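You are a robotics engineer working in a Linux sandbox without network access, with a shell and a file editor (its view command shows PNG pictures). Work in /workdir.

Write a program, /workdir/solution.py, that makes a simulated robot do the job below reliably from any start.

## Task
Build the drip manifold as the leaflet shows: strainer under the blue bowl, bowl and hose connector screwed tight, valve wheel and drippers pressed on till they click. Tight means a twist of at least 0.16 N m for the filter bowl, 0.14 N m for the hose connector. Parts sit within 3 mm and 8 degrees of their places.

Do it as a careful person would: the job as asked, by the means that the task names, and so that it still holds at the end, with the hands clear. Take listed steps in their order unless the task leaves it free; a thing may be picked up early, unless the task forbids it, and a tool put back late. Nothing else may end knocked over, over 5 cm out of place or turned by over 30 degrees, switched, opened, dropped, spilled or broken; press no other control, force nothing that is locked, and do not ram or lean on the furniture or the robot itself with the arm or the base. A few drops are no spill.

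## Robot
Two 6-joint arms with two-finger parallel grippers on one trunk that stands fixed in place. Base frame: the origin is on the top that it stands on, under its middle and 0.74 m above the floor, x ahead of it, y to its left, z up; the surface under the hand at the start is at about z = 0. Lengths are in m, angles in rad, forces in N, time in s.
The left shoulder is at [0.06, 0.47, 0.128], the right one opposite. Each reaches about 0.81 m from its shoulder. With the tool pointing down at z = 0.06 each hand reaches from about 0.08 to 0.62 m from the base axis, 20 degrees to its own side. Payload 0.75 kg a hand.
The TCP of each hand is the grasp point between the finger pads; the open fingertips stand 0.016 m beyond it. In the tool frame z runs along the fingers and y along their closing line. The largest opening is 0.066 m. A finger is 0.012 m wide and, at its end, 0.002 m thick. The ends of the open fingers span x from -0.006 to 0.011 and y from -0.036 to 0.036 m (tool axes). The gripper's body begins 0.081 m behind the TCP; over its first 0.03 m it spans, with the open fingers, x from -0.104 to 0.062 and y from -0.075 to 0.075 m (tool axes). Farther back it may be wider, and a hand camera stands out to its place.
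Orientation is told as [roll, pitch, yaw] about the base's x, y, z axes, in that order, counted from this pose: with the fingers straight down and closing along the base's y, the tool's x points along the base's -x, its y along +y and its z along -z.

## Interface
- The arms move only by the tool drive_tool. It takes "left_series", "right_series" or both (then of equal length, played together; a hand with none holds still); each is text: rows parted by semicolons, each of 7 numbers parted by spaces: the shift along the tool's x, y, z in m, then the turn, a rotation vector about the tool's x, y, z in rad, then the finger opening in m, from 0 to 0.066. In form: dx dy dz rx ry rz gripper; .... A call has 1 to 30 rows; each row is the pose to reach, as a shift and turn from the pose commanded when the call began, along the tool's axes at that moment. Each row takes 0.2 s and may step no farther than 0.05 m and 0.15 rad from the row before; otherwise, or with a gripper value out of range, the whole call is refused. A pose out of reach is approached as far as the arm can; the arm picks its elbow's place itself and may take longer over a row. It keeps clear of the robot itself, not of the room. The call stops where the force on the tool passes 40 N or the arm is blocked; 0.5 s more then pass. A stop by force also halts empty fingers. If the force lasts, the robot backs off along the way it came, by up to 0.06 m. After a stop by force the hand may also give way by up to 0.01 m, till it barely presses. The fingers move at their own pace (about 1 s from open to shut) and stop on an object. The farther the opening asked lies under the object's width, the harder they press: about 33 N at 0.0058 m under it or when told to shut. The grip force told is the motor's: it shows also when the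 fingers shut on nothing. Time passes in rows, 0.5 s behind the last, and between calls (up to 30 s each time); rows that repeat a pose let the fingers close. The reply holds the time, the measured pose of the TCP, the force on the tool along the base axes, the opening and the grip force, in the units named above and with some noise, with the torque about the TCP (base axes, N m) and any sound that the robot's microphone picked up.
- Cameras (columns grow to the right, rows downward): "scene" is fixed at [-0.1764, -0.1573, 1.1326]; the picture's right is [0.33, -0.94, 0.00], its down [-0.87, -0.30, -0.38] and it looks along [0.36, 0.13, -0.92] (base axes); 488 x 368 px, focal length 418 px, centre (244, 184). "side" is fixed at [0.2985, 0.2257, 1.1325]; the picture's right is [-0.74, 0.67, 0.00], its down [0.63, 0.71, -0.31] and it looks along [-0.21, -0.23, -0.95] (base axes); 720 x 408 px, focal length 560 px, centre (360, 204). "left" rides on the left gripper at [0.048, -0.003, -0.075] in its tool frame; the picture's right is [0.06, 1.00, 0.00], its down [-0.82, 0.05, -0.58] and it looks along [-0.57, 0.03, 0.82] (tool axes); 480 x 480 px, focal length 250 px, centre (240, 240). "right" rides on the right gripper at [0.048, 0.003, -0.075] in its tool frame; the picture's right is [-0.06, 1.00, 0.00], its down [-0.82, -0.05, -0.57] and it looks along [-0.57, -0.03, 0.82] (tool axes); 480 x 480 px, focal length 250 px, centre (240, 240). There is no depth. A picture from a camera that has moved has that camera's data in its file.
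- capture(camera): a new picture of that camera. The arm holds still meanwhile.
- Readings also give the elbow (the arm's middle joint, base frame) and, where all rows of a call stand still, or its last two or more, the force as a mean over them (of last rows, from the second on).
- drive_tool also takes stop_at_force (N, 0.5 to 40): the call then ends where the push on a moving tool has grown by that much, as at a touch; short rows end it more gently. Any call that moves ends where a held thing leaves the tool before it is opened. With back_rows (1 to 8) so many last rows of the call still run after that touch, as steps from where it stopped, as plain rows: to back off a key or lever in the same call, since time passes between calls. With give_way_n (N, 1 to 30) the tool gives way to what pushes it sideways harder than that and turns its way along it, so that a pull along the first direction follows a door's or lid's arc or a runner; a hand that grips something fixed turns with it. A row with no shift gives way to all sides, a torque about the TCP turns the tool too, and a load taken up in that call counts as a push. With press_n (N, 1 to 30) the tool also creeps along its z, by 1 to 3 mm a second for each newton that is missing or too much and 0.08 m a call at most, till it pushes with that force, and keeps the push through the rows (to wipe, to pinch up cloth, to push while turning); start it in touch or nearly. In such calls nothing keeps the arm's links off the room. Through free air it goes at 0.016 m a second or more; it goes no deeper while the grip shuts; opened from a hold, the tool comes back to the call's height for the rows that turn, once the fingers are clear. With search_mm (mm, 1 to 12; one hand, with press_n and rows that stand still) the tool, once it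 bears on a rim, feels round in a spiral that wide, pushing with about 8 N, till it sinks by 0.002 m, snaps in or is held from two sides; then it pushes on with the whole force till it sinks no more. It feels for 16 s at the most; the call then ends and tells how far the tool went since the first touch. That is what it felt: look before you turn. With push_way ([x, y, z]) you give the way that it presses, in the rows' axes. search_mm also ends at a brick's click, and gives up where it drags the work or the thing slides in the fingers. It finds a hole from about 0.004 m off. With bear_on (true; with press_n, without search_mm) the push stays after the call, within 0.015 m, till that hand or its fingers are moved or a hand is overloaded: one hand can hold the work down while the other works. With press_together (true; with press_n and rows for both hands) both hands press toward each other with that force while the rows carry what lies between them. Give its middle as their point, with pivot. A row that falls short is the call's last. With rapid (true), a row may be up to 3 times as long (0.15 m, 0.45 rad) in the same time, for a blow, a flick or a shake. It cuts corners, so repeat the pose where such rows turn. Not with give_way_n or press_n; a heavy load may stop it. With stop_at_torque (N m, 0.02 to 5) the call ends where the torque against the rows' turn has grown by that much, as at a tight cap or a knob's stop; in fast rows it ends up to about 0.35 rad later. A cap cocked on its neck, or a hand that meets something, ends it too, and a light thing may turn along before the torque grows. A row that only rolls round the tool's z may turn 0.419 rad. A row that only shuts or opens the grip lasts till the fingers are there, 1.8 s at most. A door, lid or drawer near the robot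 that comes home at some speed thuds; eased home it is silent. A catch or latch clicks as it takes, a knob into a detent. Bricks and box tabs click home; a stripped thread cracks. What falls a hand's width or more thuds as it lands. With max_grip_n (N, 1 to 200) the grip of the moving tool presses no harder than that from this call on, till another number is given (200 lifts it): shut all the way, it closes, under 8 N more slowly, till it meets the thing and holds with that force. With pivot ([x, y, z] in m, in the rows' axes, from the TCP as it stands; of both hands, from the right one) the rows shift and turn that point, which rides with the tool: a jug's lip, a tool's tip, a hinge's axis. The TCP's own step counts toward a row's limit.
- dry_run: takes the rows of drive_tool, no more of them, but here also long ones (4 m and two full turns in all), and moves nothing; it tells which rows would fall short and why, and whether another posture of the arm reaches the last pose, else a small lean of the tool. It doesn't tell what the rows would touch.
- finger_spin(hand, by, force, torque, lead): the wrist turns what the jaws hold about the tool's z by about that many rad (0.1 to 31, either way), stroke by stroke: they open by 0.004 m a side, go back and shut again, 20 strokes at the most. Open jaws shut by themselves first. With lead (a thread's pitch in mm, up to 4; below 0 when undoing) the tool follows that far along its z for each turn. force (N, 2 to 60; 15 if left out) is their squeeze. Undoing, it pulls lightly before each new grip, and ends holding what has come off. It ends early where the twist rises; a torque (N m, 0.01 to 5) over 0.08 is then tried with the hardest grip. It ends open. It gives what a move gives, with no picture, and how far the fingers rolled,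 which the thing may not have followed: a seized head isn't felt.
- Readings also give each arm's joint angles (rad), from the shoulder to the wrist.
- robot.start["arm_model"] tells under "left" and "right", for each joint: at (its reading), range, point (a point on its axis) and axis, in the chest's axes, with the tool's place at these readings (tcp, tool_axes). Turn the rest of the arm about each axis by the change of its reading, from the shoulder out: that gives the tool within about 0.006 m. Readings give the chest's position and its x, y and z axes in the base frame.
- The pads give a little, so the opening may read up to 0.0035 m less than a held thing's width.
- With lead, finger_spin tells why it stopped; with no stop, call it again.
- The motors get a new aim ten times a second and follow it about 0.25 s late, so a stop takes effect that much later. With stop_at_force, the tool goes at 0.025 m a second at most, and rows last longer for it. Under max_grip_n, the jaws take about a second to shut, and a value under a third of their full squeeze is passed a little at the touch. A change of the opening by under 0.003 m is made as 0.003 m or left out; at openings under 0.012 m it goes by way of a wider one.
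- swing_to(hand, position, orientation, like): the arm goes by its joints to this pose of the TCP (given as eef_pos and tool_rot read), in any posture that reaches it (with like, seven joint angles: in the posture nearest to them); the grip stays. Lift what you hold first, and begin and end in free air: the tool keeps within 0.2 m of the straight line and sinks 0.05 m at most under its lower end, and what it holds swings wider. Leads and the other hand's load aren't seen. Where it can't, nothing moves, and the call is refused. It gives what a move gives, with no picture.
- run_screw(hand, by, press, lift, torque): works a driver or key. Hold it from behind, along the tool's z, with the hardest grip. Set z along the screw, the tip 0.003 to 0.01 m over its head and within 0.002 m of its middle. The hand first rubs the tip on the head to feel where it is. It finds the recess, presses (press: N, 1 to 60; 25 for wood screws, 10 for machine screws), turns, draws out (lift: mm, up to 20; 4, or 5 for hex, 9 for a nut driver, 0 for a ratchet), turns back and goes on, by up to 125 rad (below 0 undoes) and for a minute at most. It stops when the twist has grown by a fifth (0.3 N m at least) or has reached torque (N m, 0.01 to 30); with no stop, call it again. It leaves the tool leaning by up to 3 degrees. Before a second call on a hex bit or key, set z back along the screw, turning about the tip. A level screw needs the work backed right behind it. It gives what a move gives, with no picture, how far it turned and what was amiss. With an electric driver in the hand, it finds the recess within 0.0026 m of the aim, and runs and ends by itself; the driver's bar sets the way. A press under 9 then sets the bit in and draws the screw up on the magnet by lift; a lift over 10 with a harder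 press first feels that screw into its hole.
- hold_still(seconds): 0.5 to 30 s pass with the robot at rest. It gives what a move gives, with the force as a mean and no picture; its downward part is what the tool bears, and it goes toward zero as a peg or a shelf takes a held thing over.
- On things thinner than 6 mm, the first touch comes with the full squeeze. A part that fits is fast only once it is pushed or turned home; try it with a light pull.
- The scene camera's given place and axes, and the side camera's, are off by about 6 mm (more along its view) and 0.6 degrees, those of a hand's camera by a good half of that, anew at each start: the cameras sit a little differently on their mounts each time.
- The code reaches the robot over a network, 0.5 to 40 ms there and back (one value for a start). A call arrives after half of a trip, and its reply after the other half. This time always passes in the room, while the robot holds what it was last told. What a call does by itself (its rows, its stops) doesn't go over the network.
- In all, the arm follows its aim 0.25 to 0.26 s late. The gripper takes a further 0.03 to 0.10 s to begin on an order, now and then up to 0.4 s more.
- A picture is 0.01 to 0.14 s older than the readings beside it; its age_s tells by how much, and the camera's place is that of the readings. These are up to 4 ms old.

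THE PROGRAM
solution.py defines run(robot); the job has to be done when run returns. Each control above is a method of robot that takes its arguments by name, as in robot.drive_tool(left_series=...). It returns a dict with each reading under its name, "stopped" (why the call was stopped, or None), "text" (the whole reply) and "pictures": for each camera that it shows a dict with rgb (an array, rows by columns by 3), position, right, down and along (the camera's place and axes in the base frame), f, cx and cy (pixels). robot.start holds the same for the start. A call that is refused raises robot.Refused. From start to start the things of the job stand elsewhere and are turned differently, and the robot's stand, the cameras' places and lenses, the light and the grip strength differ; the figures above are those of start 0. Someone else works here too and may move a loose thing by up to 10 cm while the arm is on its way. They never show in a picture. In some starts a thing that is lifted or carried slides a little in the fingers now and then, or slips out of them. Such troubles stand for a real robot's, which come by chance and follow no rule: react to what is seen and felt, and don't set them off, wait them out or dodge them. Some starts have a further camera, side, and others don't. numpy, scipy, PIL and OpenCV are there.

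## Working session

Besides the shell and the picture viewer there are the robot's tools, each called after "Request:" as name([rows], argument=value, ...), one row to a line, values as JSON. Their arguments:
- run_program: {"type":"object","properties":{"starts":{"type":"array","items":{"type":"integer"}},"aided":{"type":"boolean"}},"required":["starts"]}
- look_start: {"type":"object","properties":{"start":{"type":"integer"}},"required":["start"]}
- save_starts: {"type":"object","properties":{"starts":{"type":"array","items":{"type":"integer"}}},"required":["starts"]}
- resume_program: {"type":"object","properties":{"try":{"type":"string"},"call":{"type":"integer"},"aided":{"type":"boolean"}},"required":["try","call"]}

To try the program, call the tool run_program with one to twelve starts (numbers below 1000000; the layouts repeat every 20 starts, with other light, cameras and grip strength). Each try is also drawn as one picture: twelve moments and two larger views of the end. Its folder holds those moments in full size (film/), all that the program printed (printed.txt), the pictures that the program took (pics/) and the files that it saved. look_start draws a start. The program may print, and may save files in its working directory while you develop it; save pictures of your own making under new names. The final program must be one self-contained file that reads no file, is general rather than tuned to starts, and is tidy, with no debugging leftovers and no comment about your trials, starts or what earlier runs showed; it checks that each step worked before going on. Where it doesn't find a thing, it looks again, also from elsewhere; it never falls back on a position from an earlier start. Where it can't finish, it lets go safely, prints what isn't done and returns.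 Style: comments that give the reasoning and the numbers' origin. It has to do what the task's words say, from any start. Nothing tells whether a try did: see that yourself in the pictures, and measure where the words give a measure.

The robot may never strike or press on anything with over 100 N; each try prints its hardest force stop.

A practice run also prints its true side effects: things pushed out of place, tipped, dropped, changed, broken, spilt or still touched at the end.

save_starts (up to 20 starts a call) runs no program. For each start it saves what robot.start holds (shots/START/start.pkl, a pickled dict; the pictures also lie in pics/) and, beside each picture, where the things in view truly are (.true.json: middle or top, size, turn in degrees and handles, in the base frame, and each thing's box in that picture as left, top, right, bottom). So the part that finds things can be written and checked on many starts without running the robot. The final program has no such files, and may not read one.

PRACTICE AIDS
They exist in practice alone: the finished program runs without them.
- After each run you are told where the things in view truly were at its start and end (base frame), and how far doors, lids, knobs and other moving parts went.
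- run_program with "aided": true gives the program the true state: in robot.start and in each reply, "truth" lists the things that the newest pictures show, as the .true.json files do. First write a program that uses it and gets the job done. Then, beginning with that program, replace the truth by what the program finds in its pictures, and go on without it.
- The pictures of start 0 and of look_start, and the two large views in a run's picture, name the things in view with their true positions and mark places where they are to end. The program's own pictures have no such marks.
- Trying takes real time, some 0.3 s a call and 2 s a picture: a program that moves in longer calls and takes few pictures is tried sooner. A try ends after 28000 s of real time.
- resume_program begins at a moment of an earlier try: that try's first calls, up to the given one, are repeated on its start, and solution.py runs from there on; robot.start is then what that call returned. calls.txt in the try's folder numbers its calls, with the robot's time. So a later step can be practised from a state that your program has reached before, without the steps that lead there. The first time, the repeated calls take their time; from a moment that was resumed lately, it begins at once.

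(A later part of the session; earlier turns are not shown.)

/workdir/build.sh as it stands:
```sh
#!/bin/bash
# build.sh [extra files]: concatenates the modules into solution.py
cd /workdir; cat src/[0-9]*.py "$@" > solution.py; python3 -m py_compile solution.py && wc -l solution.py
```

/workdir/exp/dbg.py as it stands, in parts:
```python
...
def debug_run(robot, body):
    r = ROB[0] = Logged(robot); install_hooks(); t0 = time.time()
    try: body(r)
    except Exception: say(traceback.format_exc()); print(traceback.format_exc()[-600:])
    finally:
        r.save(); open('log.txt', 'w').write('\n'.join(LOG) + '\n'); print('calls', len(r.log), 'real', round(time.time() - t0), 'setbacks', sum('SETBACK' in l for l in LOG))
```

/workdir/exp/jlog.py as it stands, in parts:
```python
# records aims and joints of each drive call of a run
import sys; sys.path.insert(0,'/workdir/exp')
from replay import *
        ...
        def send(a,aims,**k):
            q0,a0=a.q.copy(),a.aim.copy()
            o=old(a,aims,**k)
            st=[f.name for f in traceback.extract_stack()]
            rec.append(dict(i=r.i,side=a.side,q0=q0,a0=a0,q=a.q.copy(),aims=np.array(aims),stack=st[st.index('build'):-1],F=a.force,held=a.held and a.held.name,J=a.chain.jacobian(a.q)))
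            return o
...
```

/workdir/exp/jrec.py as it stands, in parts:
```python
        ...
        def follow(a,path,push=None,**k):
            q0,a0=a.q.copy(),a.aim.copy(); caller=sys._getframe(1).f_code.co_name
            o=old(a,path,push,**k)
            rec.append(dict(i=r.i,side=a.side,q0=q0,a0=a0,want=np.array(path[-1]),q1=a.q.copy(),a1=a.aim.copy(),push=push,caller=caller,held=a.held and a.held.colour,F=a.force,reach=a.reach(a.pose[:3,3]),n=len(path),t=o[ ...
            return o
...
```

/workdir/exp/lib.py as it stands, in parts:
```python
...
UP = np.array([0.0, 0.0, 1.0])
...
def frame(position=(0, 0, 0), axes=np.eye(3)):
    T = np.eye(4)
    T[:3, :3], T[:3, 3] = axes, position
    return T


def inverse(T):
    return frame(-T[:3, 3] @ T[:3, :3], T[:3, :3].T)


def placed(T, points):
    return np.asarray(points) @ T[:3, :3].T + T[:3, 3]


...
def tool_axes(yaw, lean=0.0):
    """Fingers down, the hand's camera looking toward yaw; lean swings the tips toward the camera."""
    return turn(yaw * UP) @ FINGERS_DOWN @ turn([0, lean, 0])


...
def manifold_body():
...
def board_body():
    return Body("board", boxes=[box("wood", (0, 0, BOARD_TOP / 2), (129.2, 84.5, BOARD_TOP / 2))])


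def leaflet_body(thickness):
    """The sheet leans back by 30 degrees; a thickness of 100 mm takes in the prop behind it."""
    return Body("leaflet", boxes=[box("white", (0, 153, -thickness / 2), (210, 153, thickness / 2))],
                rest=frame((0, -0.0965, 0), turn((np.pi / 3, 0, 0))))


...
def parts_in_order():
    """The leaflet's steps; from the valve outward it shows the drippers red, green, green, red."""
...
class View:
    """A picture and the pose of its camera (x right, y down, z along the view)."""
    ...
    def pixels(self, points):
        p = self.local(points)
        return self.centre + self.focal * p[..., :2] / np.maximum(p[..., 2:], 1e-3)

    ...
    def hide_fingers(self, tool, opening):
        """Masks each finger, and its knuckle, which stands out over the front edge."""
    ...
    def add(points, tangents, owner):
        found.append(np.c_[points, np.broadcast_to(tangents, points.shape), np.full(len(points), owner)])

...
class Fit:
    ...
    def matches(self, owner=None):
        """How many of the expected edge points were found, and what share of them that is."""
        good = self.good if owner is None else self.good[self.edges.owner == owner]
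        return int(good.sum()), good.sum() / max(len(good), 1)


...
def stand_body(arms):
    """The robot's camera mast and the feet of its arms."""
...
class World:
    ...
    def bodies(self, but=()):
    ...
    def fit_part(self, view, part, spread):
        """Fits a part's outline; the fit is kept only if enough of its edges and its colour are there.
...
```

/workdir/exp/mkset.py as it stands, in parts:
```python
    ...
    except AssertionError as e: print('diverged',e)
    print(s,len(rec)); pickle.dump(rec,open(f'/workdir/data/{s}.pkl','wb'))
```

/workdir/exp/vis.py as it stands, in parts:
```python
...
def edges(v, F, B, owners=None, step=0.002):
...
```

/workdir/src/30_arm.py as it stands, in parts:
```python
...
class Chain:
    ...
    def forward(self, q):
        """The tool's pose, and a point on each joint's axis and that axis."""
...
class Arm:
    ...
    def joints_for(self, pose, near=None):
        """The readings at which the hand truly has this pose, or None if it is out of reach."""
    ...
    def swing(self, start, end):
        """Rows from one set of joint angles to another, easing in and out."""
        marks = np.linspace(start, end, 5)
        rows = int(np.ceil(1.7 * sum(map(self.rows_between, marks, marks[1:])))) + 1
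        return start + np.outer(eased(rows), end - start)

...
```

View /workdir/view/a.png

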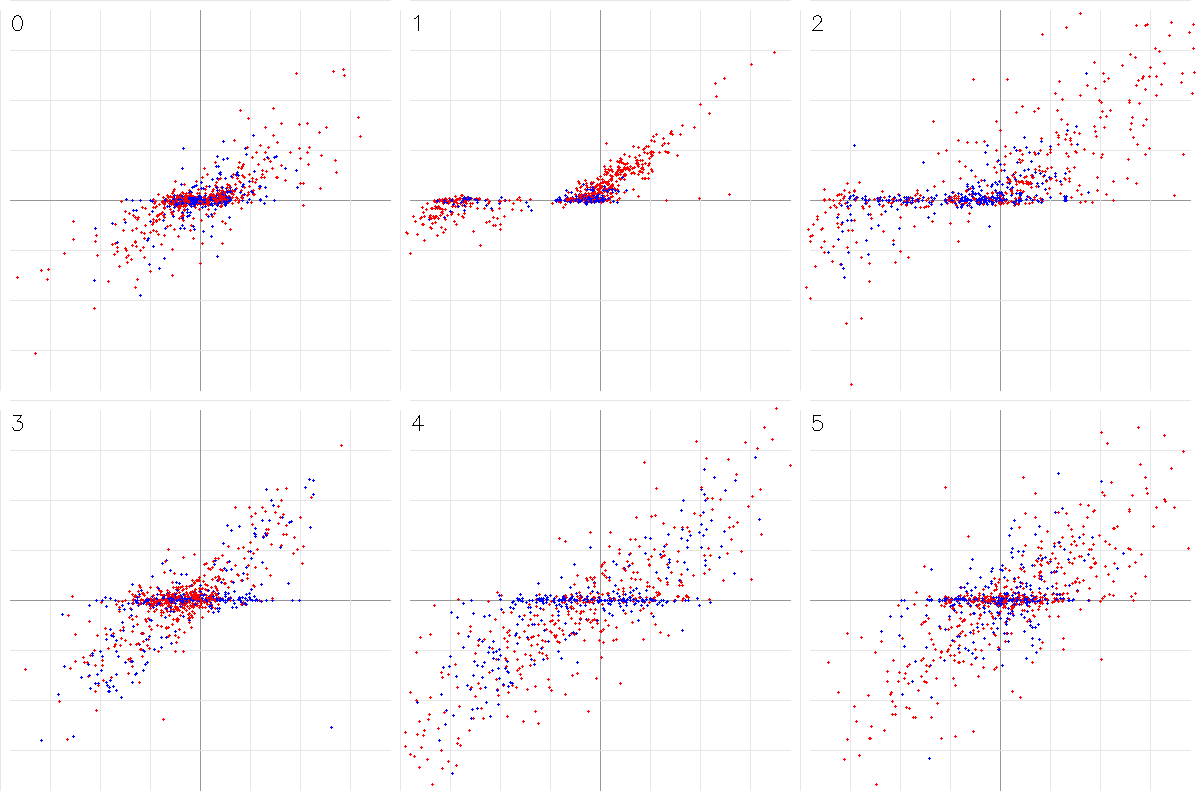

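```bash
cd /workdir && cat > exp/j5.py <<'E'
import pickle,numpy as np,sys,glob
np.set_printoptions(suppress=True,linewidth=200,formatter={'float':lambda x:f'{x:5.1f}'})
def load(s):
    rec=pickle.load(open(f'data/j{s}.pkl','rb')); log=pickle.load(open(f'runs/015_start{s}/log.pkl','rb'))
    for r in rec:
        o=log[r['i']][2]; r['tau']=-r['J'].T@np.r_[o[r['side']+'_wrist_force'],o[r['side']+'_moment']]; r['lag']=(r['aims'][-1]-r['q'])*1000
    return rec
if __name__=='__main__':
  for s in sys.argv[1:]:
    rec=load(s)
    k=[i for i,r in enumerate(rec) if r['stack'][-2:]==['start','follow']][0]
    print('---',s)
    for r in rec[k-7:k+1]:
        print(r['i'],r['stack'][-2][:5],'daim',(r['aims'][-1]-r['a0'])[[0,2,3,4]]*1000,'dq',(r['q']-r['q0'])[[0,2,3,4]]*1000,'lag',r['lag'][[0,2,3,4]],'tau/k',(r['tau']/np.array([310,310,280,130,130,130]))[[0,2,3,4]]*1000)
E
python3 exp/j5.py 102 103 107 109
```

```text
--- 102
21 go daim [ -0.1 -20.1  -0.2  37.4] dq [ -1.2 -19.2   1.1  35.1] lag [  2.7 -10.0  -6.2   5.4] tau/k [  0.8  -2.3   1.8   3.2]
22 go daim [ 41.5 -1480.7 -141.6 442.5] dq [ 38.6 -1470.0 -142.0 445.3] lag [  5.6 -20.7  -5.8   2.6] tau/k [  1.0  -6.0  -0.4 -12.2]
24 trace daim [ 11.1 203.1   1.5 -181.8] dq [ 11.3 184.7   1.6 -179.3] lag [  5.3  -2.3  -5.9   0.1] tau/k [  0.8   3.9   1.6  -0.2]
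26 hover daim [  0.0  55.0  -3.2 -44.3] dq [  0.6  44.2  -4.8 -35.7] lag [  4.8   8.6  -4.4  -8.5] tau/k [  0.1   9.2   1.0  16.0]
27 hover daim [  0.0  10.8   0.0  -8.5] dq [  0.5  12.8   0.0  -9.7] lag [  4.3   6.6  -4.4  -7.3] tau/k [ -0.8   8.8   0.8  16.2]
28 hover daim [  0.0   0.0   3.1  -0.7] dq [  0.0   0.0   0.0   0.0] lag [  4.3   6.6  -1.3  -8.0] tau/k [  1.0   4.5   1.7   9.1]
29 hover daim [  0.0   0.0   3.1  -0.7] dq [  1.3   0.4   0.2  -0.2] lag [  3.0   6.3   1.6  -8.5] tau/k [ -1.0   5.0  -0.2   9.5]
31 start daim [  0.0   0.0   0.0   0.0] dq [ -0.1   4.3   6.6  -6.3] lag [  3.1   2.0  -5.0  -2.2] tau/k [ -0.5  -1.2  -0.6  -3.7]
--- 103
31 hover daim [  0.0   0.0  -0.7  11.8] dq [  0.2   0.2   2.3   5.4] lag [  2.8 -14.6  -7.1   6.8] tau/k [  0.4   0.3   0.6   5.3]
32 hover daim [  0.0   0.0  -3.3   1.2] dq [  0.1   0.1  -0.1   2.0] lag [  2.7 -14.7 -10.3   6.0] tau/k [ -0.9  -1.8  -1.2   2.6]
33 hover daim [  0.0   0.0  -3.4  -0.8] dq [ -0.0   0.4  -1.5  -0.0] lag [  2.7 -15.1 -12.3   5.3] tau/k [  1.2   6.1   1.5  12.2]
34 hover daim [  0.0   0.0  -1.9  -6.2] dq [ -0.1   0.2  -9.5   0.0] lag [  2.9 -15.3  -4.7  -0.9] tau/k [ -0.6  -4.9  -1.4  -2.3]
35 hover daim [  0.0   0.0   7.8  -1.4] dq [  0.0  -0.2   6.9  -6.2] lag [  2.8 -15.1  -3.8   4.0] tau/k [ -0.6  -0.4  -0.1   1.4]
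37 hover daim [  0.0  -3.9   0.0  13.3] dq [  1.0  -4.1   0.5  16.1] lag [  1.8 -14.8  -4.3   1.2] tau/k [  0.3  -9.6  -0.3 -13.6]
38 hover daim [  0.0   0.0  -2.2 -12.3] dq [ -0.4  -2.0  -0.1  -4.7] lag [  2.2 -12.8  -6.4  -6.4] tau/k [  0.1  -8.1  -0.8 -14.3]
40 start daim [  0.0   0.0   0.0   0.0] dq [ -0.1  -3.4  -0.1  -5.9] lag [  2.4  -9.4  -6.3  -0.5] tau/k [  1.1  -6.6   0.5 -12.7]
--- 107
27 hover daim [  0.0 -19.7   0.0  12.1] dq [ -0.7  -2.0  -2.0   0.5] lag [  2.8 -12.5  -4.8   1.8] tau/k [ -1.6  -4.3  -1.2  -0.0]
28 hover daim [  0.0  -8.7   0.0   6.5] dq [ -0.2   0.1  -0.7   0.2] lag [  3.0 -21.3  -4.1   8.2] tau/k [ -0.3  -7.3  -0.1 -10.9]
29 hover daim [  0.0  -8.8   0.0   6.3] dq [ -0.1 -20.1  -0.0  15.7] lag [  3.1 -10.0  -4.1  -1.2] tau/k [  0.4  -9.4   1.4 -13.2]
30 hover daim [  0.0   0.0   2.1   1.2] dq [  0.0   0.0   0.0   0.0] lag [  3.1 -10.0  -1.9  -0.0] tau/k [  1.3  -9.3   2.2 -14.1]
31 hover daim [  0.0   0.0   2.1   1.2] dq [  0.0   0.0   0.0   0.0] lag [  3.1 -10.0   0.2   1.1] tau/k [ -0.4  -8.9   0.7 -14.3]
32 hover daim [  0.0   0.0   2.1   1.2] dq [  0.0   0.1  -0.0  -0.1] lag [  3.1 -10.0   2.4   2.4] tau/k [  0.0  -5.8   1.0  -7.9]
33 hover daim [  0.0   0.0   2.1   1.2] dq [  1.0   0.4  -0.4  -0.4] lag [  2.1 -10.5   4.9   3.9] tau/k [  0.5  -0.7   0.8  -3.0]
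35 start daim [  0.0   0.0   0.0   0.0] dq [  0.5   0.2   6.6   0.6] lag [  1.6 -10.7  -1.8   3.3] tau/k [  0.6  -6.5   1.4  -9.4]
--- 109
44 trace daim [  0.5 153.4  -6.3 -192.1] dq [  3.8 149.2  -6.0 -181.1] lag [ -2.0   4.4   0.3  -7.1] tau/k [  0.9   1.8   1.3  -0.4]
46 hover daim [  0.0  35.6   0.0 -46.8] dq [ -0.1  40.8  -0.8 -49.0] lag [ -1.9  -0.8   1.1  -4.9] tau/k [ -0.4   4.1  -0.7   1.3]
47 hover daim [  0.0   0.0  -3.6  -4.0] dq [ -0.5   1.4   0.1  -8.3] lag [ -1.4  -2.2  -2.6  -0.6] tau/k [  0.2   1.4   0.2  -0.5]
48 hover daim [  0.0 -15.6   0.0  15.5] dq [ -0.5  -2.9   0.6   9.4] lag [ -0.8 -14.9  -3.1   5.5] tau/k [ -1.5  -6.8  -1.7  -7.1]
49 hover daim [  0.0   0.0  -2.5  -8.3] dq [  0.2  -1.5  -7.1  -0.8] lag [ -1.1 -13.4   1.4  -2.1] tau/k [  0.5  -4.0   0.1  -5.6]
50 hover daim [  0.0   0.0   4.2  -0.8] dq [  0.1   0.4   6.5   0.2] lag [ -1.2 -13.8  -1.0  -3.0] tau/k [ -0.6  -4.2  -0.4  -6.7]
51 hover daim [  0.0   0.0  -2.6  -1.3] dq [ -1.7   0.1   0.5  -0.6] lag [  0.5 -13.9  -4.0  -3.8] tau/k [ -1.6  -5.0  -1.3  -8.4]
53 start daim [  0.0   0.0   0.0   0.0] dq [ -0.7  -3.9   0.7  -3.2] lag [  1.2 -10.1  -4.7  -0.5] tau/k [ -0.2  -7.1   0.0  -7.1]
```

```bash
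cd /workdir && cat > exp/j6.py <<'E'
import pickle,numpy as np,sys,glob,cv2
np.set_printoptions(suppress=True,linewidth=200,formatter={'float':lambda x:f'{x:5.1f}'})
R=[r for f in sorted(glob.glob('data/j1*.pkl')) for r in pickle.load(open(f,'rb')) if r['stack'][-2]=='hover' and np.abs(r['aims'][-1]-r['a0'])[[0,1,2,5]].max()<3e-4]
print(len(R))
da=np.array([r['aims'][-1]-r['a0'] for r in R])*1000; dq=np.array([r['q']-r['q0'] for r in R])*1000
for j in range(6): print(j,np.histogram(np.abs(dq[:,j]),np.arange(0,14.1,0.5))[0])
im=np.full((800,1200,3),255,np.uint8)
for n,(X,Y,t) in enumerate([(da[:,3],dq[:,3],'a3 q3'),(da[:,3],dq[:,0]*3,'a3 3*q0'),(dq[:,3],dq[:,0]*3,'q3 3*q0'),(dq[:,3],dq[:,4],'q3 q4'),(dq[:,0]*3,dq[:,5],'3*q0 q5'),(da[:,4],dq[:,2],'a4 q2')]):
    ox,oy=n%3*400+200,n//3*400+200
    for k in range(-15,16,5):
        c=(230,230,230) if k else (150,150,150); cv2.line(im,(ox+k*12,oy-190),(ox+k*12,oy+190),c); cv2.line(im,(ox-190,oy+k*12),(ox+190,oy+k*12),c)
    cv2.putText(im,t,(ox-190,oy-170),0,0.7,(0,0,0))
    for x,y in zip(X,Y): cv2.circle(im,(int(ox+x*12),int(oy-y*12)),2,(255,0,0),-1)
cv2.imwrite('view/a.png',im)
E
python3 exp/j6.py
```

```text
318
0 [199  32  25  11   9  15   5   2   8   2   2   3   2   1   0   0   1   0   0   1   0   0   0   0   0   0   0   0]
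1 [208  56  12  10   3   6  10   6   2   0   2   1   0   1   0   1   0   0   0   0   0   0   0   0   0   0   0   0]
2 [194  37  15  16  11  12   3   7   2   4   7   2   2   2   1   1   0   0   0   0   0   0   0   0   0   1   0   0]
3 [151  38   9  15   4   8   7  13   4   3   6   4   9   5  10   6   6   4   5   2   0   1   2   1   1   1   0   1]
4 [134  32  12  13  10   2   8  11   6   7   8   9  10   9   5   6   4   6   2   2   3   4   2   4   2   0   1   0]
5 [152  26  27  14  11  13  14   9   9  12   6   4   5   3   2   1   1   2   2   1   0   0   0   1   0   1   0   0]
```

View /workdir/view/a.png

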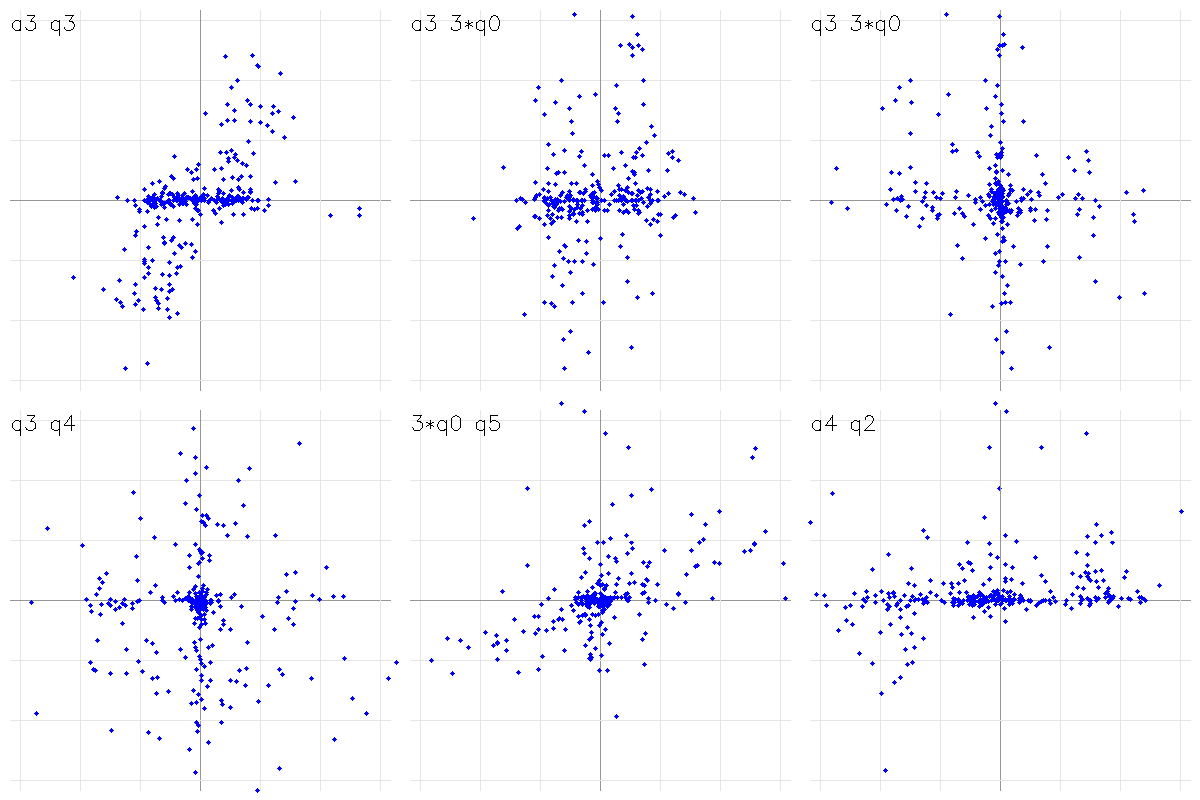

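```bash
cd /workdir && cat > exp/e9.py <<'E'
def body(r):
    a = Arm(r, 'left'); out = []
    q = a.joints_for(frame((0.25, 0.1, 0.22), tool_axes(-1.1)))
    a.follow(a.swing(a.q, q))
    def step(tag, d, rows=2):
        o = a.send([a.aim + d] * rows); out.append((tag, a.aim.copy(), a.q.copy(), a.reading.copy(), a.chain.forward(a.aim)[0], o['clock']))
    e = np.eye(6)
    for j, s, n in ((5, 0.001, 30), (3, 0.001, 30), (3, -0.001, 30), (0, 0.0005, 25), (4, 0.001, 25), (4, -0.001, 25)):
        for _ in range(n): step(f'{j} {s}', e[j] * s)
    rng = np.random.default_rng(0)
    for _ in range(30):  # small steps by way of a large turn of the last joint
        d = np.r_[0, 0, 0, 0.001, 0, 0]
        o = a.send([a.aim + d + e[5] * 0.05, a.aim + d, a.aim + d]); out.append(('wiggle', a.aim.copy(), a.q.copy(), a.reading.copy(), a.chain.forward(a.aim)[0], o['clock']))
    pickle.dump(out, open('out.pkl', 'wb'))
def run(robot): debug_run(robot, body)
E
./build.sh exp/dbg.py exp/e9.py
```

```text
2064 solution.py
```

Request:
run_program(starts=[0], aided=true)

```text
start 0: the program ran to its end; ended at 194 s after 196 calls; force stops 0; side effects: none; picture: runs/016_start0/film.png
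truly, at the start (base frame, m): drip manifold middle [0.16, -0.173, 0.04], turned -98.0 degrees; strainer middle [0.146, 0.213, 0.037], turned 86.0 degrees; filter bowl middle [0.151, 0.287, 0.041], turned 86.0 degrees; hose connector middle [0.14, 0.138, 0.03], turned 86.0 degrees; valve wheel middle [0.056, 0.104, 0.018], turned 86.0 degrees; red dripper middle [0.071, 0.308, 0.022], turned 86.0 degrees; green dripper middle [0.063, 0.209, 0.022], turned 86.0 degrees; green dripper middle [0.06, 0.159, 0.022], turned 86.0 degrees; red dripper middle [0.067, 0.259, 0.022], turned 86.0 degrees; manifold leaflet middle [0.469, -0.148, 0.133], turned -95.0 degrees; scrap tray middle [0.23, -0.717, 0.013], turned -89.0 degrees
truly, at the end (base frame, m): drip manifold middle [0.16, -0.173, 0.04], turned -98.0 degrees; strainer middle [0.146, 0.213, 0.037], turned 86.0 degrees; filter bowl middle [0.151, 0.287, 0.041], turned 86.0 degrees; hose connector middle [0.14, 0.138, 0.03], turned 86.0 degrees; valve wheel middle [0.056, 0.104, 0.018], turned 86.0 degrees; red dripper middle [0.071, 0.308, 0.022], turned 86.0 degrees; green dripper middle [0.063, 0.209, 0.022], turned 86.0 degrees; green dripper middle [0.06, 0.159, 0.022], turned 86.0 degrees; red dripper middle [0.067, 0.259, 0.022], turned 86.0 degrees; fittings board middle [0.103, 0.201, 0.005], turned -94.0 degrees; manifold leaflet middle [0.469, -0.148, 0.133], turned -95.0 degrees; scrap tray middle [0.23, -0.717, 0.013], turned -89.0 degrees
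calls 197 real 190 setbacks 0
```

```bash
cd /workdir && cat > exp/j7.py <<'E'
import pickle,numpy as np,cv2,sys
o=pickle.load(open(sys.argv[1]+'/out.pkl','rb'))
A=np.array([x[1] for x in o]);Q=np.array([x[2] for x in o])
im=np.full((960,1400,3),255,np.uint8); k=1380/len(o)
for j in range(6):
    oy=80+160*j; m=(Q[:,j].max()+Q[:,j].min())/2; off=np.median(A[:,j]-Q[:,j])
    for t in range(-15,16,5): cv2.line(im,(0,oy+t*4),(1400,oy+t*4),(235,235,235))
    for D,c in ((A[:,j]-off,(0,0,255)),(Q[:,j],(255,0,0))):
        cv2.polylines(im,[np.c_[10+np.arange(len(o))*k,oy-(D-m)*4000].astype(np.int32)],False,c,1,cv2.LINE_AA)
    cv2.putText(im,str(j),(5,oy-60),0,0.6,(0,0,0))
cv2.imwrite('view/a.png',im)
E
python3 exp/j7.py runs/016_start0
```

```text
(no output)
```

View /workdir/view/a.png

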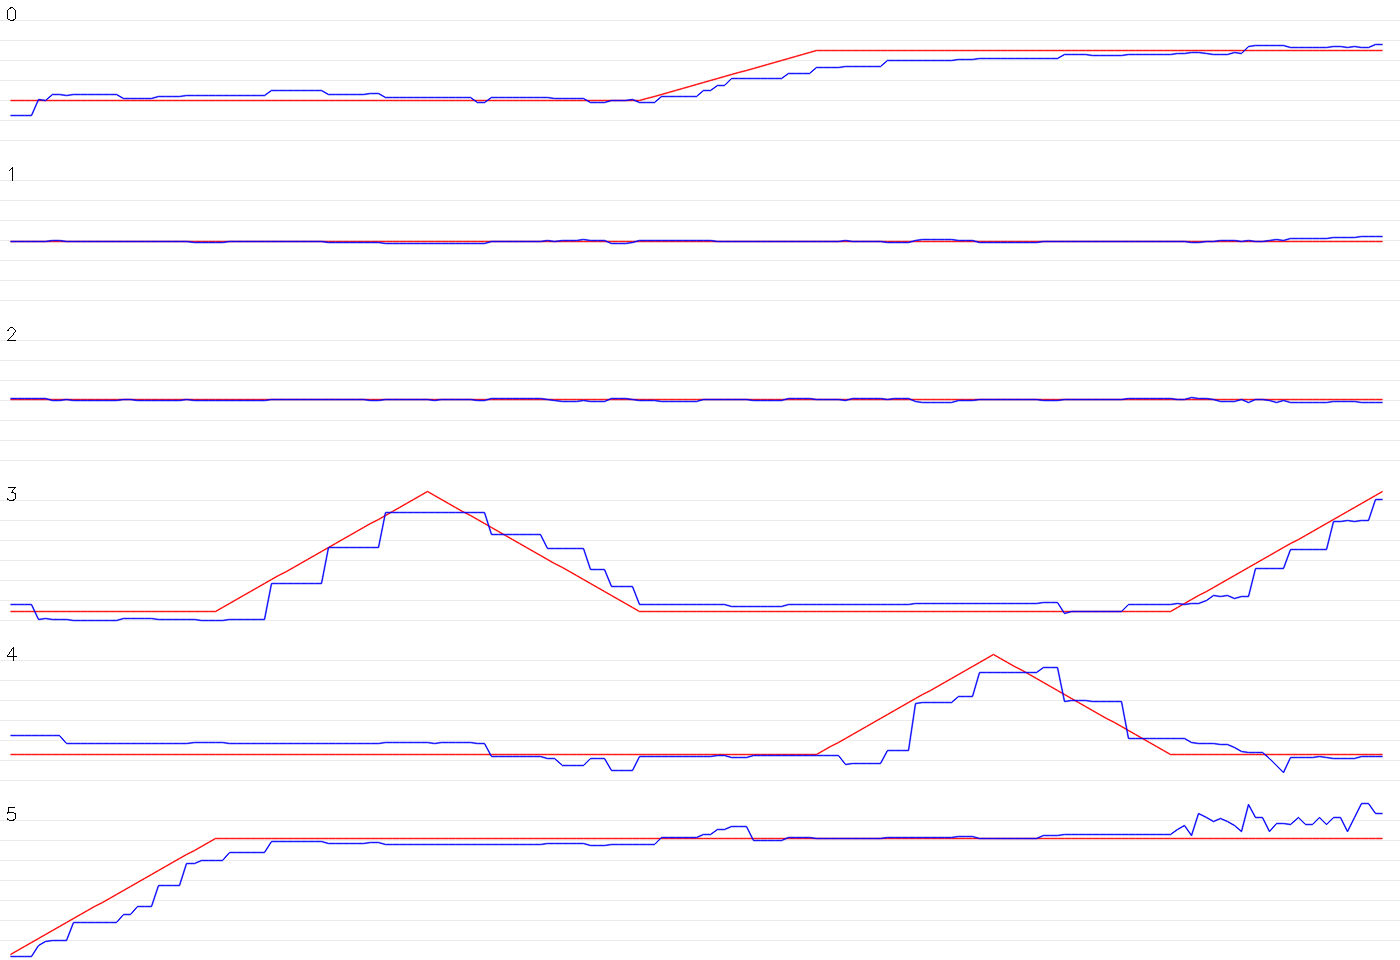

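```bash
cd /workdir && python3 - <<'E'
import pickle,numpy as np
np.set_printoptions(suppress=True,linewidth=200,formatter={'float':lambda x:f'{x:6.1f}'})
L=pickle.load(open('runs/016_start0/log.pkl','rb'))
last=None
for i,(m,k,o) in enumerate(L[1:130],1):
    v=np.r_[np.array(o['left_joint angles'])[[0,1,3,4,5,6]],o['left_eef_pos'],o['left_tool_rot']]*1000
    if i==1: v0=v
    if last is None or np.abs(v-last).max()>0: print(f'{i:3d}',(v-v0)[:6],(v-v0)[6:9],(v-v0)[9:])
    last=v
print(L[60][2]['text'])
E
```

```text
  1 [   0.0    0.0    0.0    0.0    0.0    0.0] [   0.0    0.0    0.0] [   0.0    0.0    0.0]
  6 [   4.0    0.0    0.0   -4.0    0.0    4.0] [  -0.7   -0.4    0.0] [   3.0    0.0   -2.0]
  7 [   4.0    0.0    0.0   -4.0    0.0    4.0] [  -0.7   -0.4    0.0] [   3.0    0.0    0.0]
  8 [   5.0    0.0    0.0   -4.0    0.0    5.0] [  -1.1   -0.8    0.1] [   3.0    0.0   -2.0]
 10 [   5.0    0.0    0.0   -4.0   -2.0    5.0] [  -0.9   -1.0    0.1] [   3.0   -2.0   -2.0]
 11 [   5.0    0.0    0.0   -4.0   -2.0    9.0] [  -1.0   -1.1    0.1] [   4.0   -2.0    3.0]
 18 [   5.0    0.0    0.0   -4.0   -2.0   10.0] [  -0.7   -0.9    0.1] [   3.0   -2.0    7.0]
 20 [   5.0    0.0    0.0   -4.0   -2.0   12.0] [  -0.7   -1.0    0.1] [   3.0   -2.0    9.0]
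 23 [   5.0    0.0    0.0   -4.0   -2.0   17.0] [  -0.8   -1.0    0.1] [   4.0   -2.0   14.0]
 27 [   5.0    0.0    0.0   -4.0   -2.0   23.0] [  -0.9   -1.0    0.1] [   4.0   -2.0   19.0]
 28 [   5.0    0.0    0.0   -4.0   -2.0   23.0] [  -0.9   -1.0    0.2] [   4.0   -2.0   19.0]
 29 [   5.0    0.0    0.0   -4.0   -2.0   24.0] [  -0.9   -1.0    0.2] [   4.0   -2.0   19.0]
 33 [   5.0    0.0    0.0   -4.0   -2.0   26.0] [  -0.9   -1.1    0.1] [   4.0   -2.0   21.0]
 37 [   5.0    0.0    0.0   -4.0   -2.0   26.0] [  -0.9   -1.1    0.2] [   4.0   -2.0   21.0]
 39 [   7.0    0.0    0.0    5.0   -2.0   28.0] [  -3.0   -2.1    0.1] [  -5.0   -2.0   23.0]
 47 [   5.0    0.0    0.0   14.0   -2.0   28.0] [  -4.3   -2.7    0.2] [ -14.0   -2.0   23.0]
 53 [   5.0    0.0    0.0   14.0   -2.0   28.0] [  -4.3   -2.8    0.2] [ -14.0   -2.0   23.0]
 55 [   5.0    0.0    0.0   23.0   -2.0   28.0] [  -5.5   -3.3    0.4] [ -23.0   -2.0   23.0]
 62 [   5.0    0.0    0.0   23.0   -2.0   28.0] [  -5.5   -3.4    0.4] [ -23.0   -2.0   23.0]
 63 [   5.0    0.0    0.0   23.0   -2.0   28.0] [  -5.5   -3.3    0.4] [ -23.0   -2.0   23.0]
 68 [   4.0    0.0    0.0   23.0   -2.0   28.0] [  -5.0   -3.1    0.4] [ -23.0   -2.0   24.0]
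 70 [   5.0    0.0    0.0   17.0   -5.0   28.0] [  -4.2   -3.4    0.0] [ -18.0   -5.0   23.0]
 78 [   5.0    0.0    0.0   14.0   -5.0   28.0] [  -3.5   -3.2    0.0] [ -14.0   -6.0   24.0]
 79 [   5.0    0.0    0.0   14.0   -5.0   28.0] [  -3.4   -3.2    0.1] [ -14.0   -6.0   24.0]
 80 [   5.0    0.0    0.0   14.0   -7.0   28.0] [  -3.2   -3.6    0.1] [ -14.0   -7.0   24.0]
 83 [   5.0    0.0    0.0   14.0   -7.0   28.0] [  -3.2   -3.6    0.0] [ -14.0   -7.0   24.0]
 84 [   4.0    0.0    0.0    9.0   -5.0   28.0] [  -2.1   -2.6    0.1] [  -9.0   -6.0   24.0]
 87 [   4.0    0.0    0.0    5.0   -9.0   28.0] [  -1.4   -2.6    0.2] [  -4.0   -9.0   24.0]
 90 [   4.0    0.0    0.0    5.0   -9.0   28.0] [  -1.4   -2.8    0.2] [  -4.0   -9.0   24.0]
 91 [   4.0    0.0    0.0    0.0   -5.0   28.0] [  -0.6   -1.7    0.1] [   0.0   -5.0   25.0]
 94 [   5.0    0.0    0.0    0.0   -5.0   30.0] [  -1.1   -2.0    0.1] [   0.0   -5.0   25.0]
100 [   7.0    0.0    0.0    0.0   -5.0   30.0] [  -1.7   -2.2    0.0] [   0.0   -5.0   25.0]
102 [   9.0    0.0    0.0    0.0   -5.0   31.0] [  -2.2   -2.4    0.0] [   0.0   -5.0   25.0]
104 [  11.0    0.0    0.0    0.0   -5.0   33.0] [  -2.7   -2.7    0.1] [   0.0   -6.0   23.0]
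107 [  11.0    0.0    0.0    0.0   -5.0   30.0] [  -2.7   -2.7    0.1] [   0.0   -5.0   19.0]
112 [  11.0    0.0    0.0    0.0   -5.0   30.0] [  -3.4   -2.9    0.0] [   0.0   -5.0   19.0]
116 [  12.0    0.0    0.0    0.0   -5.0   30.0] [  -3.9   -3.2    0.0] [   0.0   -5.0   17.0]
120 [  12.0    0.0    0.0    0.0   -7.0   30.0] [  -3.8   -3.8    0.0] [   0.0   -7.0   17.0]
121 [  12.0    0.0    0.0    0.0   -7.0   30.0] [  -3.9   -3.6    0.0] [   0.0   -7.0   17.0]
126 [  14.0    0.0    0.0    0.0   -4.0   30.0] [  -4.7   -3.3    0.1] [   0.0   -4.0   16.0]
127 [  14.0    0.0    0.0    0.0   -4.0   30.0] [  -4.7   -3.2    0.1] [   0.0   -4.0   16.0]
clock: 59.8
left_eef_pos: [0.2462, 0.0966, 0.2177]
left_tool_rot: [-0.03, 0.007, -1.073]
left_wrist_force: [-2.4, 5.8, -2.4]
left_moment: [0.01, -0.04, 0.02]
left_width: 0.066
left_gripper_force: 0.1
left_joint angles: [1.094, 0.202, 0.0, 1.344, 0.03, 1.602, 0.021]
left_elbow: [0.1138, 0.364, 0.4101]
right_eef_pos: [0.3955, -0.4703, 0.2034]
right_tool_rot: [-0.003, 0.011, 0.004]
right_wrist_force: [0.7, -1.5, 1.7]
right_moment: [0.02, 0.12, 0.03]
right_width: 0.066
right_gripper_force: 0.1
right_joint angles: [0.002, -0.068, 0.0, 1.733, -0.003, 1.489, -0.002]
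right_elbow: [0.099, -0.4699, 0.4311]
left joints allow a turn about the tool's z of: [2.967, -2.967]
chest position: [-0.0, -0.0001, 0.128]
chest axes: [[1.0, 0.0, 0.0], [0.0, 1.0, 0.0], [0.0, 0.0, 1.0]]
```

```bash
cd /workdir && cat > exp/j8.py <<'E'
import pickle,numpy as np,sys,glob
np.set_printoptions(suppress=True,linewidth=200,formatter={'float':lambda x:f'{x:6.2f}'})
for al in (0.03,0.1,0.2,0.35):
    X=[];Y=[]
    for f in sorted(glob.glob('data/j1*.pkl')):
        m={}
        for r in pickle.load(open(f,'rb')):
            lag0=(r['a0']-r['q0'])*1000; da=(r['aims'][-1]-r['a0'])*1000
            if r['side'] in m and np.abs(da[[0,2,3,4,5]]).max()<0.3 and abs(da[1])>3:
                X.append(lag0-m[r['side']][0]); Y.append((r['q']-r['q0'])*1000)
            lag=(r['aims'][-1]-r['q'])*1000
            if not set(r['stack'])&{'tighten','push_home','screw','stand'}:
                a,n=m.get(r['side'],(lag,0)); n+=1; m[r['side']]=(a+max(al,1/n)*(lag-a),n)
    X=np.array(X);Y=np.array(Y); b=(X*Y).sum(0)/(X*X).sum(0)
    print(al,len(X),'slope',b,'rms',np.sqrt((Y**2).mean(0)),'left',np.sqrt(((Y-b*X)**2).mean(0)))
print(Y.mean(0))
E
python3 exp/j8.py
```

```text
0.03 242 slope [  0.35   0.59   0.34   0.66   0.68   0.55] rms [  1.48  36.21   3.86   2.69   4.56   3.42] left [  1.20  34.53   3.02   1.80   3.02   2.63]
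0.1 242 slope [  0.39   0.65   0.41   0.71   0.75   0.60] rms [  1.48  36.21   3.86   2.69   4.56   3.42] left [  1.20  34.47   2.95   1.90   3.07   2.72]
0.2 242 slope [  0.47   0.76   0.51   0.83   0.83   0.68] rms [  1.48  36.21   3.86   2.69   4.56   3.42] left [  1.21  34.33   2.95   1.97   3.25   2.79]
0.35 242 slope [  0.60   0.99   0.68   1.02   0.96   0.79] rms [  1.48  36.21   3.86   2.69   4.56   3.42] left [  1.25  34.23   3.09   2.11   3.57   2.94]
[ -0.04   2.86   0.86  -0.02  -1.41  -0.00]
```

```bash
cd /workdir && cat > exp/j8.py <<'E'
import pickle,numpy as np,sys,glob
np.set_printoptions(suppress=True,linewidth=200,formatter={'float':lambda x:f'{x:6.2f}'})
al=0.05
X=[];Y=[];P=[];PX=[];K=[];Js=[]
for f in sorted(glob.glob('data/j1*.pkl')):
    m={}
    for r in pickle.load(open(f,'rb')):
        lag0=(r['a0']-r['q0'])*1000; da=(r['aims'][-1]-r['a0'])*1000
        if r['side'] in m and np.abs(da[[0,2,3,4,5]]).max()<0.3 and abs(da[1])>3:
            X.append(lag0-m[r['side']][0]); Y.append((r['q']-r['q0'])*1000)
            J=r['J'][:2].copy(); J[:,1]=0; t=J[:,0]/np.linalg.norm(J[:,0]); J=np.array([t,[t[1],-t[0]]])@J
            P.append(J@Y[-1]); PX.append(J@X[-1]); K.append((r['stack'][-2],r['held'],da[1])); Js.append(J)
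        lag=(r['aims'][-1]-r['q'])*1000
        if not set(r['stack'])&{'tighten','push_home','screw','stand'}:
            a,n=m.get(r['side'],(lag,0)); n+=1; m[r['side']]=(a+max(al,1/n)*(lag-a),n)
X,Y,P,PX,Js=map(np.array,(X,Y,P,PX,Js))
b=(X*Y).sum(0)/(X*X).sum(0); L=np.einsum('nij,nj->ni',Js,Y-b*X)
print(np.corrcoef(Y.T)); print(np.corrcoef((Y-b*X).T))
for name,sel in (('settle',[k[0]=='settle' for k in K]),('start',[k[0]=='start' for k in K]),('start strainer',[k[0]=='start' and k[1]=='strainer' for k in K]),('big',[abs(k[2])>30 for k in K]),('small',[abs(k[2])<30 for k in K])):
    print(name,sum(sel),'mean',P[sel].mean(0),'rms',np.sqrt((P[sel]**2).mean(0)),'left',np.sqrt((L[sel]**2).mean(0)))
E
python3 exp/j8.py
```

```text
[[  1.00   0.10   0.12  -0.43  -0.07   0.60]
 [  0.10   1.00   0.02  -0.02  -0.09  -0.02]
 [  0.12   0.02   1.00  -0.08  -0.75   0.13]
 [ -0.43  -0.02  -0.08   1.00   0.11  -0.70]
 [ -0.07  -0.09  -0.75   0.11   1.00  -0.14]
 [  0.60  -0.02   0.13  -0.70  -0.14   1.00]]
[[  1.00   0.06   0.07  -0.48   0.04   0.61]
 [  0.06   1.00  -0.01  -0.03  -0.10  -0.01]
 [  0.07  -0.01   1.00  -0.03  -0.70   0.08]
 [ -0.48  -0.03  -0.03   1.00  -0.04  -0.58]
 [  0.04  -0.10  -0.70  -0.04   1.00   0.01]
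 [  0.61  -0.01   0.08  -0.58   0.01   1.00]]
settle 169 mean [ -0.02   0.09] rms [  0.38   0.67] left [  0.36   0.61]
start 60 mean [  0.04   0.08] rms [  0.44   0.62] left [  0.32   0.52]
start strainer 10 mean [  0.30   0.13] rms [  0.72   0.96] left [  0.29   0.41]
big 70 mean [ -0.06   0.12] rms [  0.47   0.75] left [  0.37   0.60]
small 172 mean [  0.02   0.08] rms [  0.38   0.62] left [  0.35   0.59]
```

```bash
cd /workdir && export OMP_NUM_THREADS=1 OPENBLAS_NUM_THREADS=1 && cat src/[0-9]*.py exp/dbg.py > exp/lib.py && cat > exp/ds.py <<'E'
import sys; sys.path.insert(0,'/workdir/exp')
from lib import *
import glob
RUNS=sorted(f[14:-4] for f in glob.glob('/workdir/data/[0-9]*.pkl'))
def recs(s): return pickle.load(open(f'/workdir/data/{s}.pkl','rb'))
class FArm:
    def __init__(s,y): s.held=None; s.chain=type('c',(),dict(shoulder=np.array([0.06,y,0.128])))
def world(r):
    w=World.__new__(World); w.arms=[FArm(0.47),FArm(-0.47)]
    w.manifold,w.board=w.fixtures=manifold_body(),board_body(); w.leaflet,w.stand=leaflet_body(100),stand_body(w.arms); w.parts=parts_in_order()
    w.manifold.pose,w.board.pose,w.leaflet.pose=r['large']; a=w.arms[r['side']=='right']; a.pose=r['tool']; a.mount=r['mount']
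    for p,(st,pose,ih,g,held) in zip(w.parts,r['parts']):
        p.state,p.pose,p.in_hand,p.gripped=st,pose,ih,g
        if held: a.held=p
    v=View({**r['pic'],'rgb':cv2.imread(r['file'])[...,::-1].copy()}); v.pose=r['pose']; v.located=r['located']; v.hide_fingers(v.pose@inverse(r['mount']),r['width'])
    return w,a,v
def crop(v,fits,centre,half=50,k=4,text=''):
    c=v.pixels(centre).round().astype(int)-half
    im=cv2.warpAffine(((v.rgb/255.)**.8*255).astype(np.uint8),np.array([[k,0,-k*c[0]+(k-1)/2],[0,k,-k*c[1]+(k-1)/2]],float),(int(2*half*k),int(2*half*k)),flags=cv2.INTER_CUBIC)
    for f in fits:
        for p,g in zip(v.pixels(f.edges.points),f.good): cv2.circle(im,tuple(((p-c+0.5)*k*16-8).astype(int)),14,(0,255,255) if g else (255,0,255),-1,cv2.LINE_AA,4)
    cv2.putText(im,text,(3,12),0,0.4,(255,255,0),1,cv2.LINE_AA); return im[...,::-1]
def sheet(ims,cols,out='/workdir/view/a.png'):
    ims=list(ims)+[0*ims[0]]*(-len(ims)%cols); cv2.imwrite(out,np.vstack([np.hstack(ims[i:i+cols]) for i in range(0,len(ims),cols)]))
E
cat > exp/h1.py <<'E'
from ds import *
ims=[]
for s in RUNS:
    seen=set()
    for r in recs(s):
        k=[i for i,p in enumerate(r['parts']) if p[4]]
        if k and k[0]>=4 and r['tool'][2,3]>0.14 and k[0] not in seen:
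            seen.add(k[0]); w,a,v=world(r); p=a.held; p.in_hand=p.gripped; w.bodies(); x,y,_=a.pose[:3,:3].T
            f=w.fit_part(v,p,np.c_[np.r_[x,0*x]*.0004,np.r_[y,0*y]*.0005,np.r_[UP,0*UP]*.002])
            ims.append((f.matches()[1],crop(v,[f],placed(p.pose,0.012*UP),45,3,f"{s} {r['i']} {f.matches()[1]:.2f}")))
ims.sort(key=lambda e:e[0]); print([round(float(e[0]),2) for e in ims]); sheet([e[1] for e in ims[:8]+ims[-2:]],5)
E
cd exp && timeout 300 python3 h1.py
```

```text
[0.55, 0.67, 0.7, 0.7, 0.7, 0.72, 0.74, 0.74, 0.75, 0.76, 0.77, 0.78, 0.79, 0.81, 0.81, 0.82, 0.87, 0.88, 0.89, 0.89, 0.9, 0.9, 0.91, 0.92, 0.93, 1.0, 1.0, 1.0]
```

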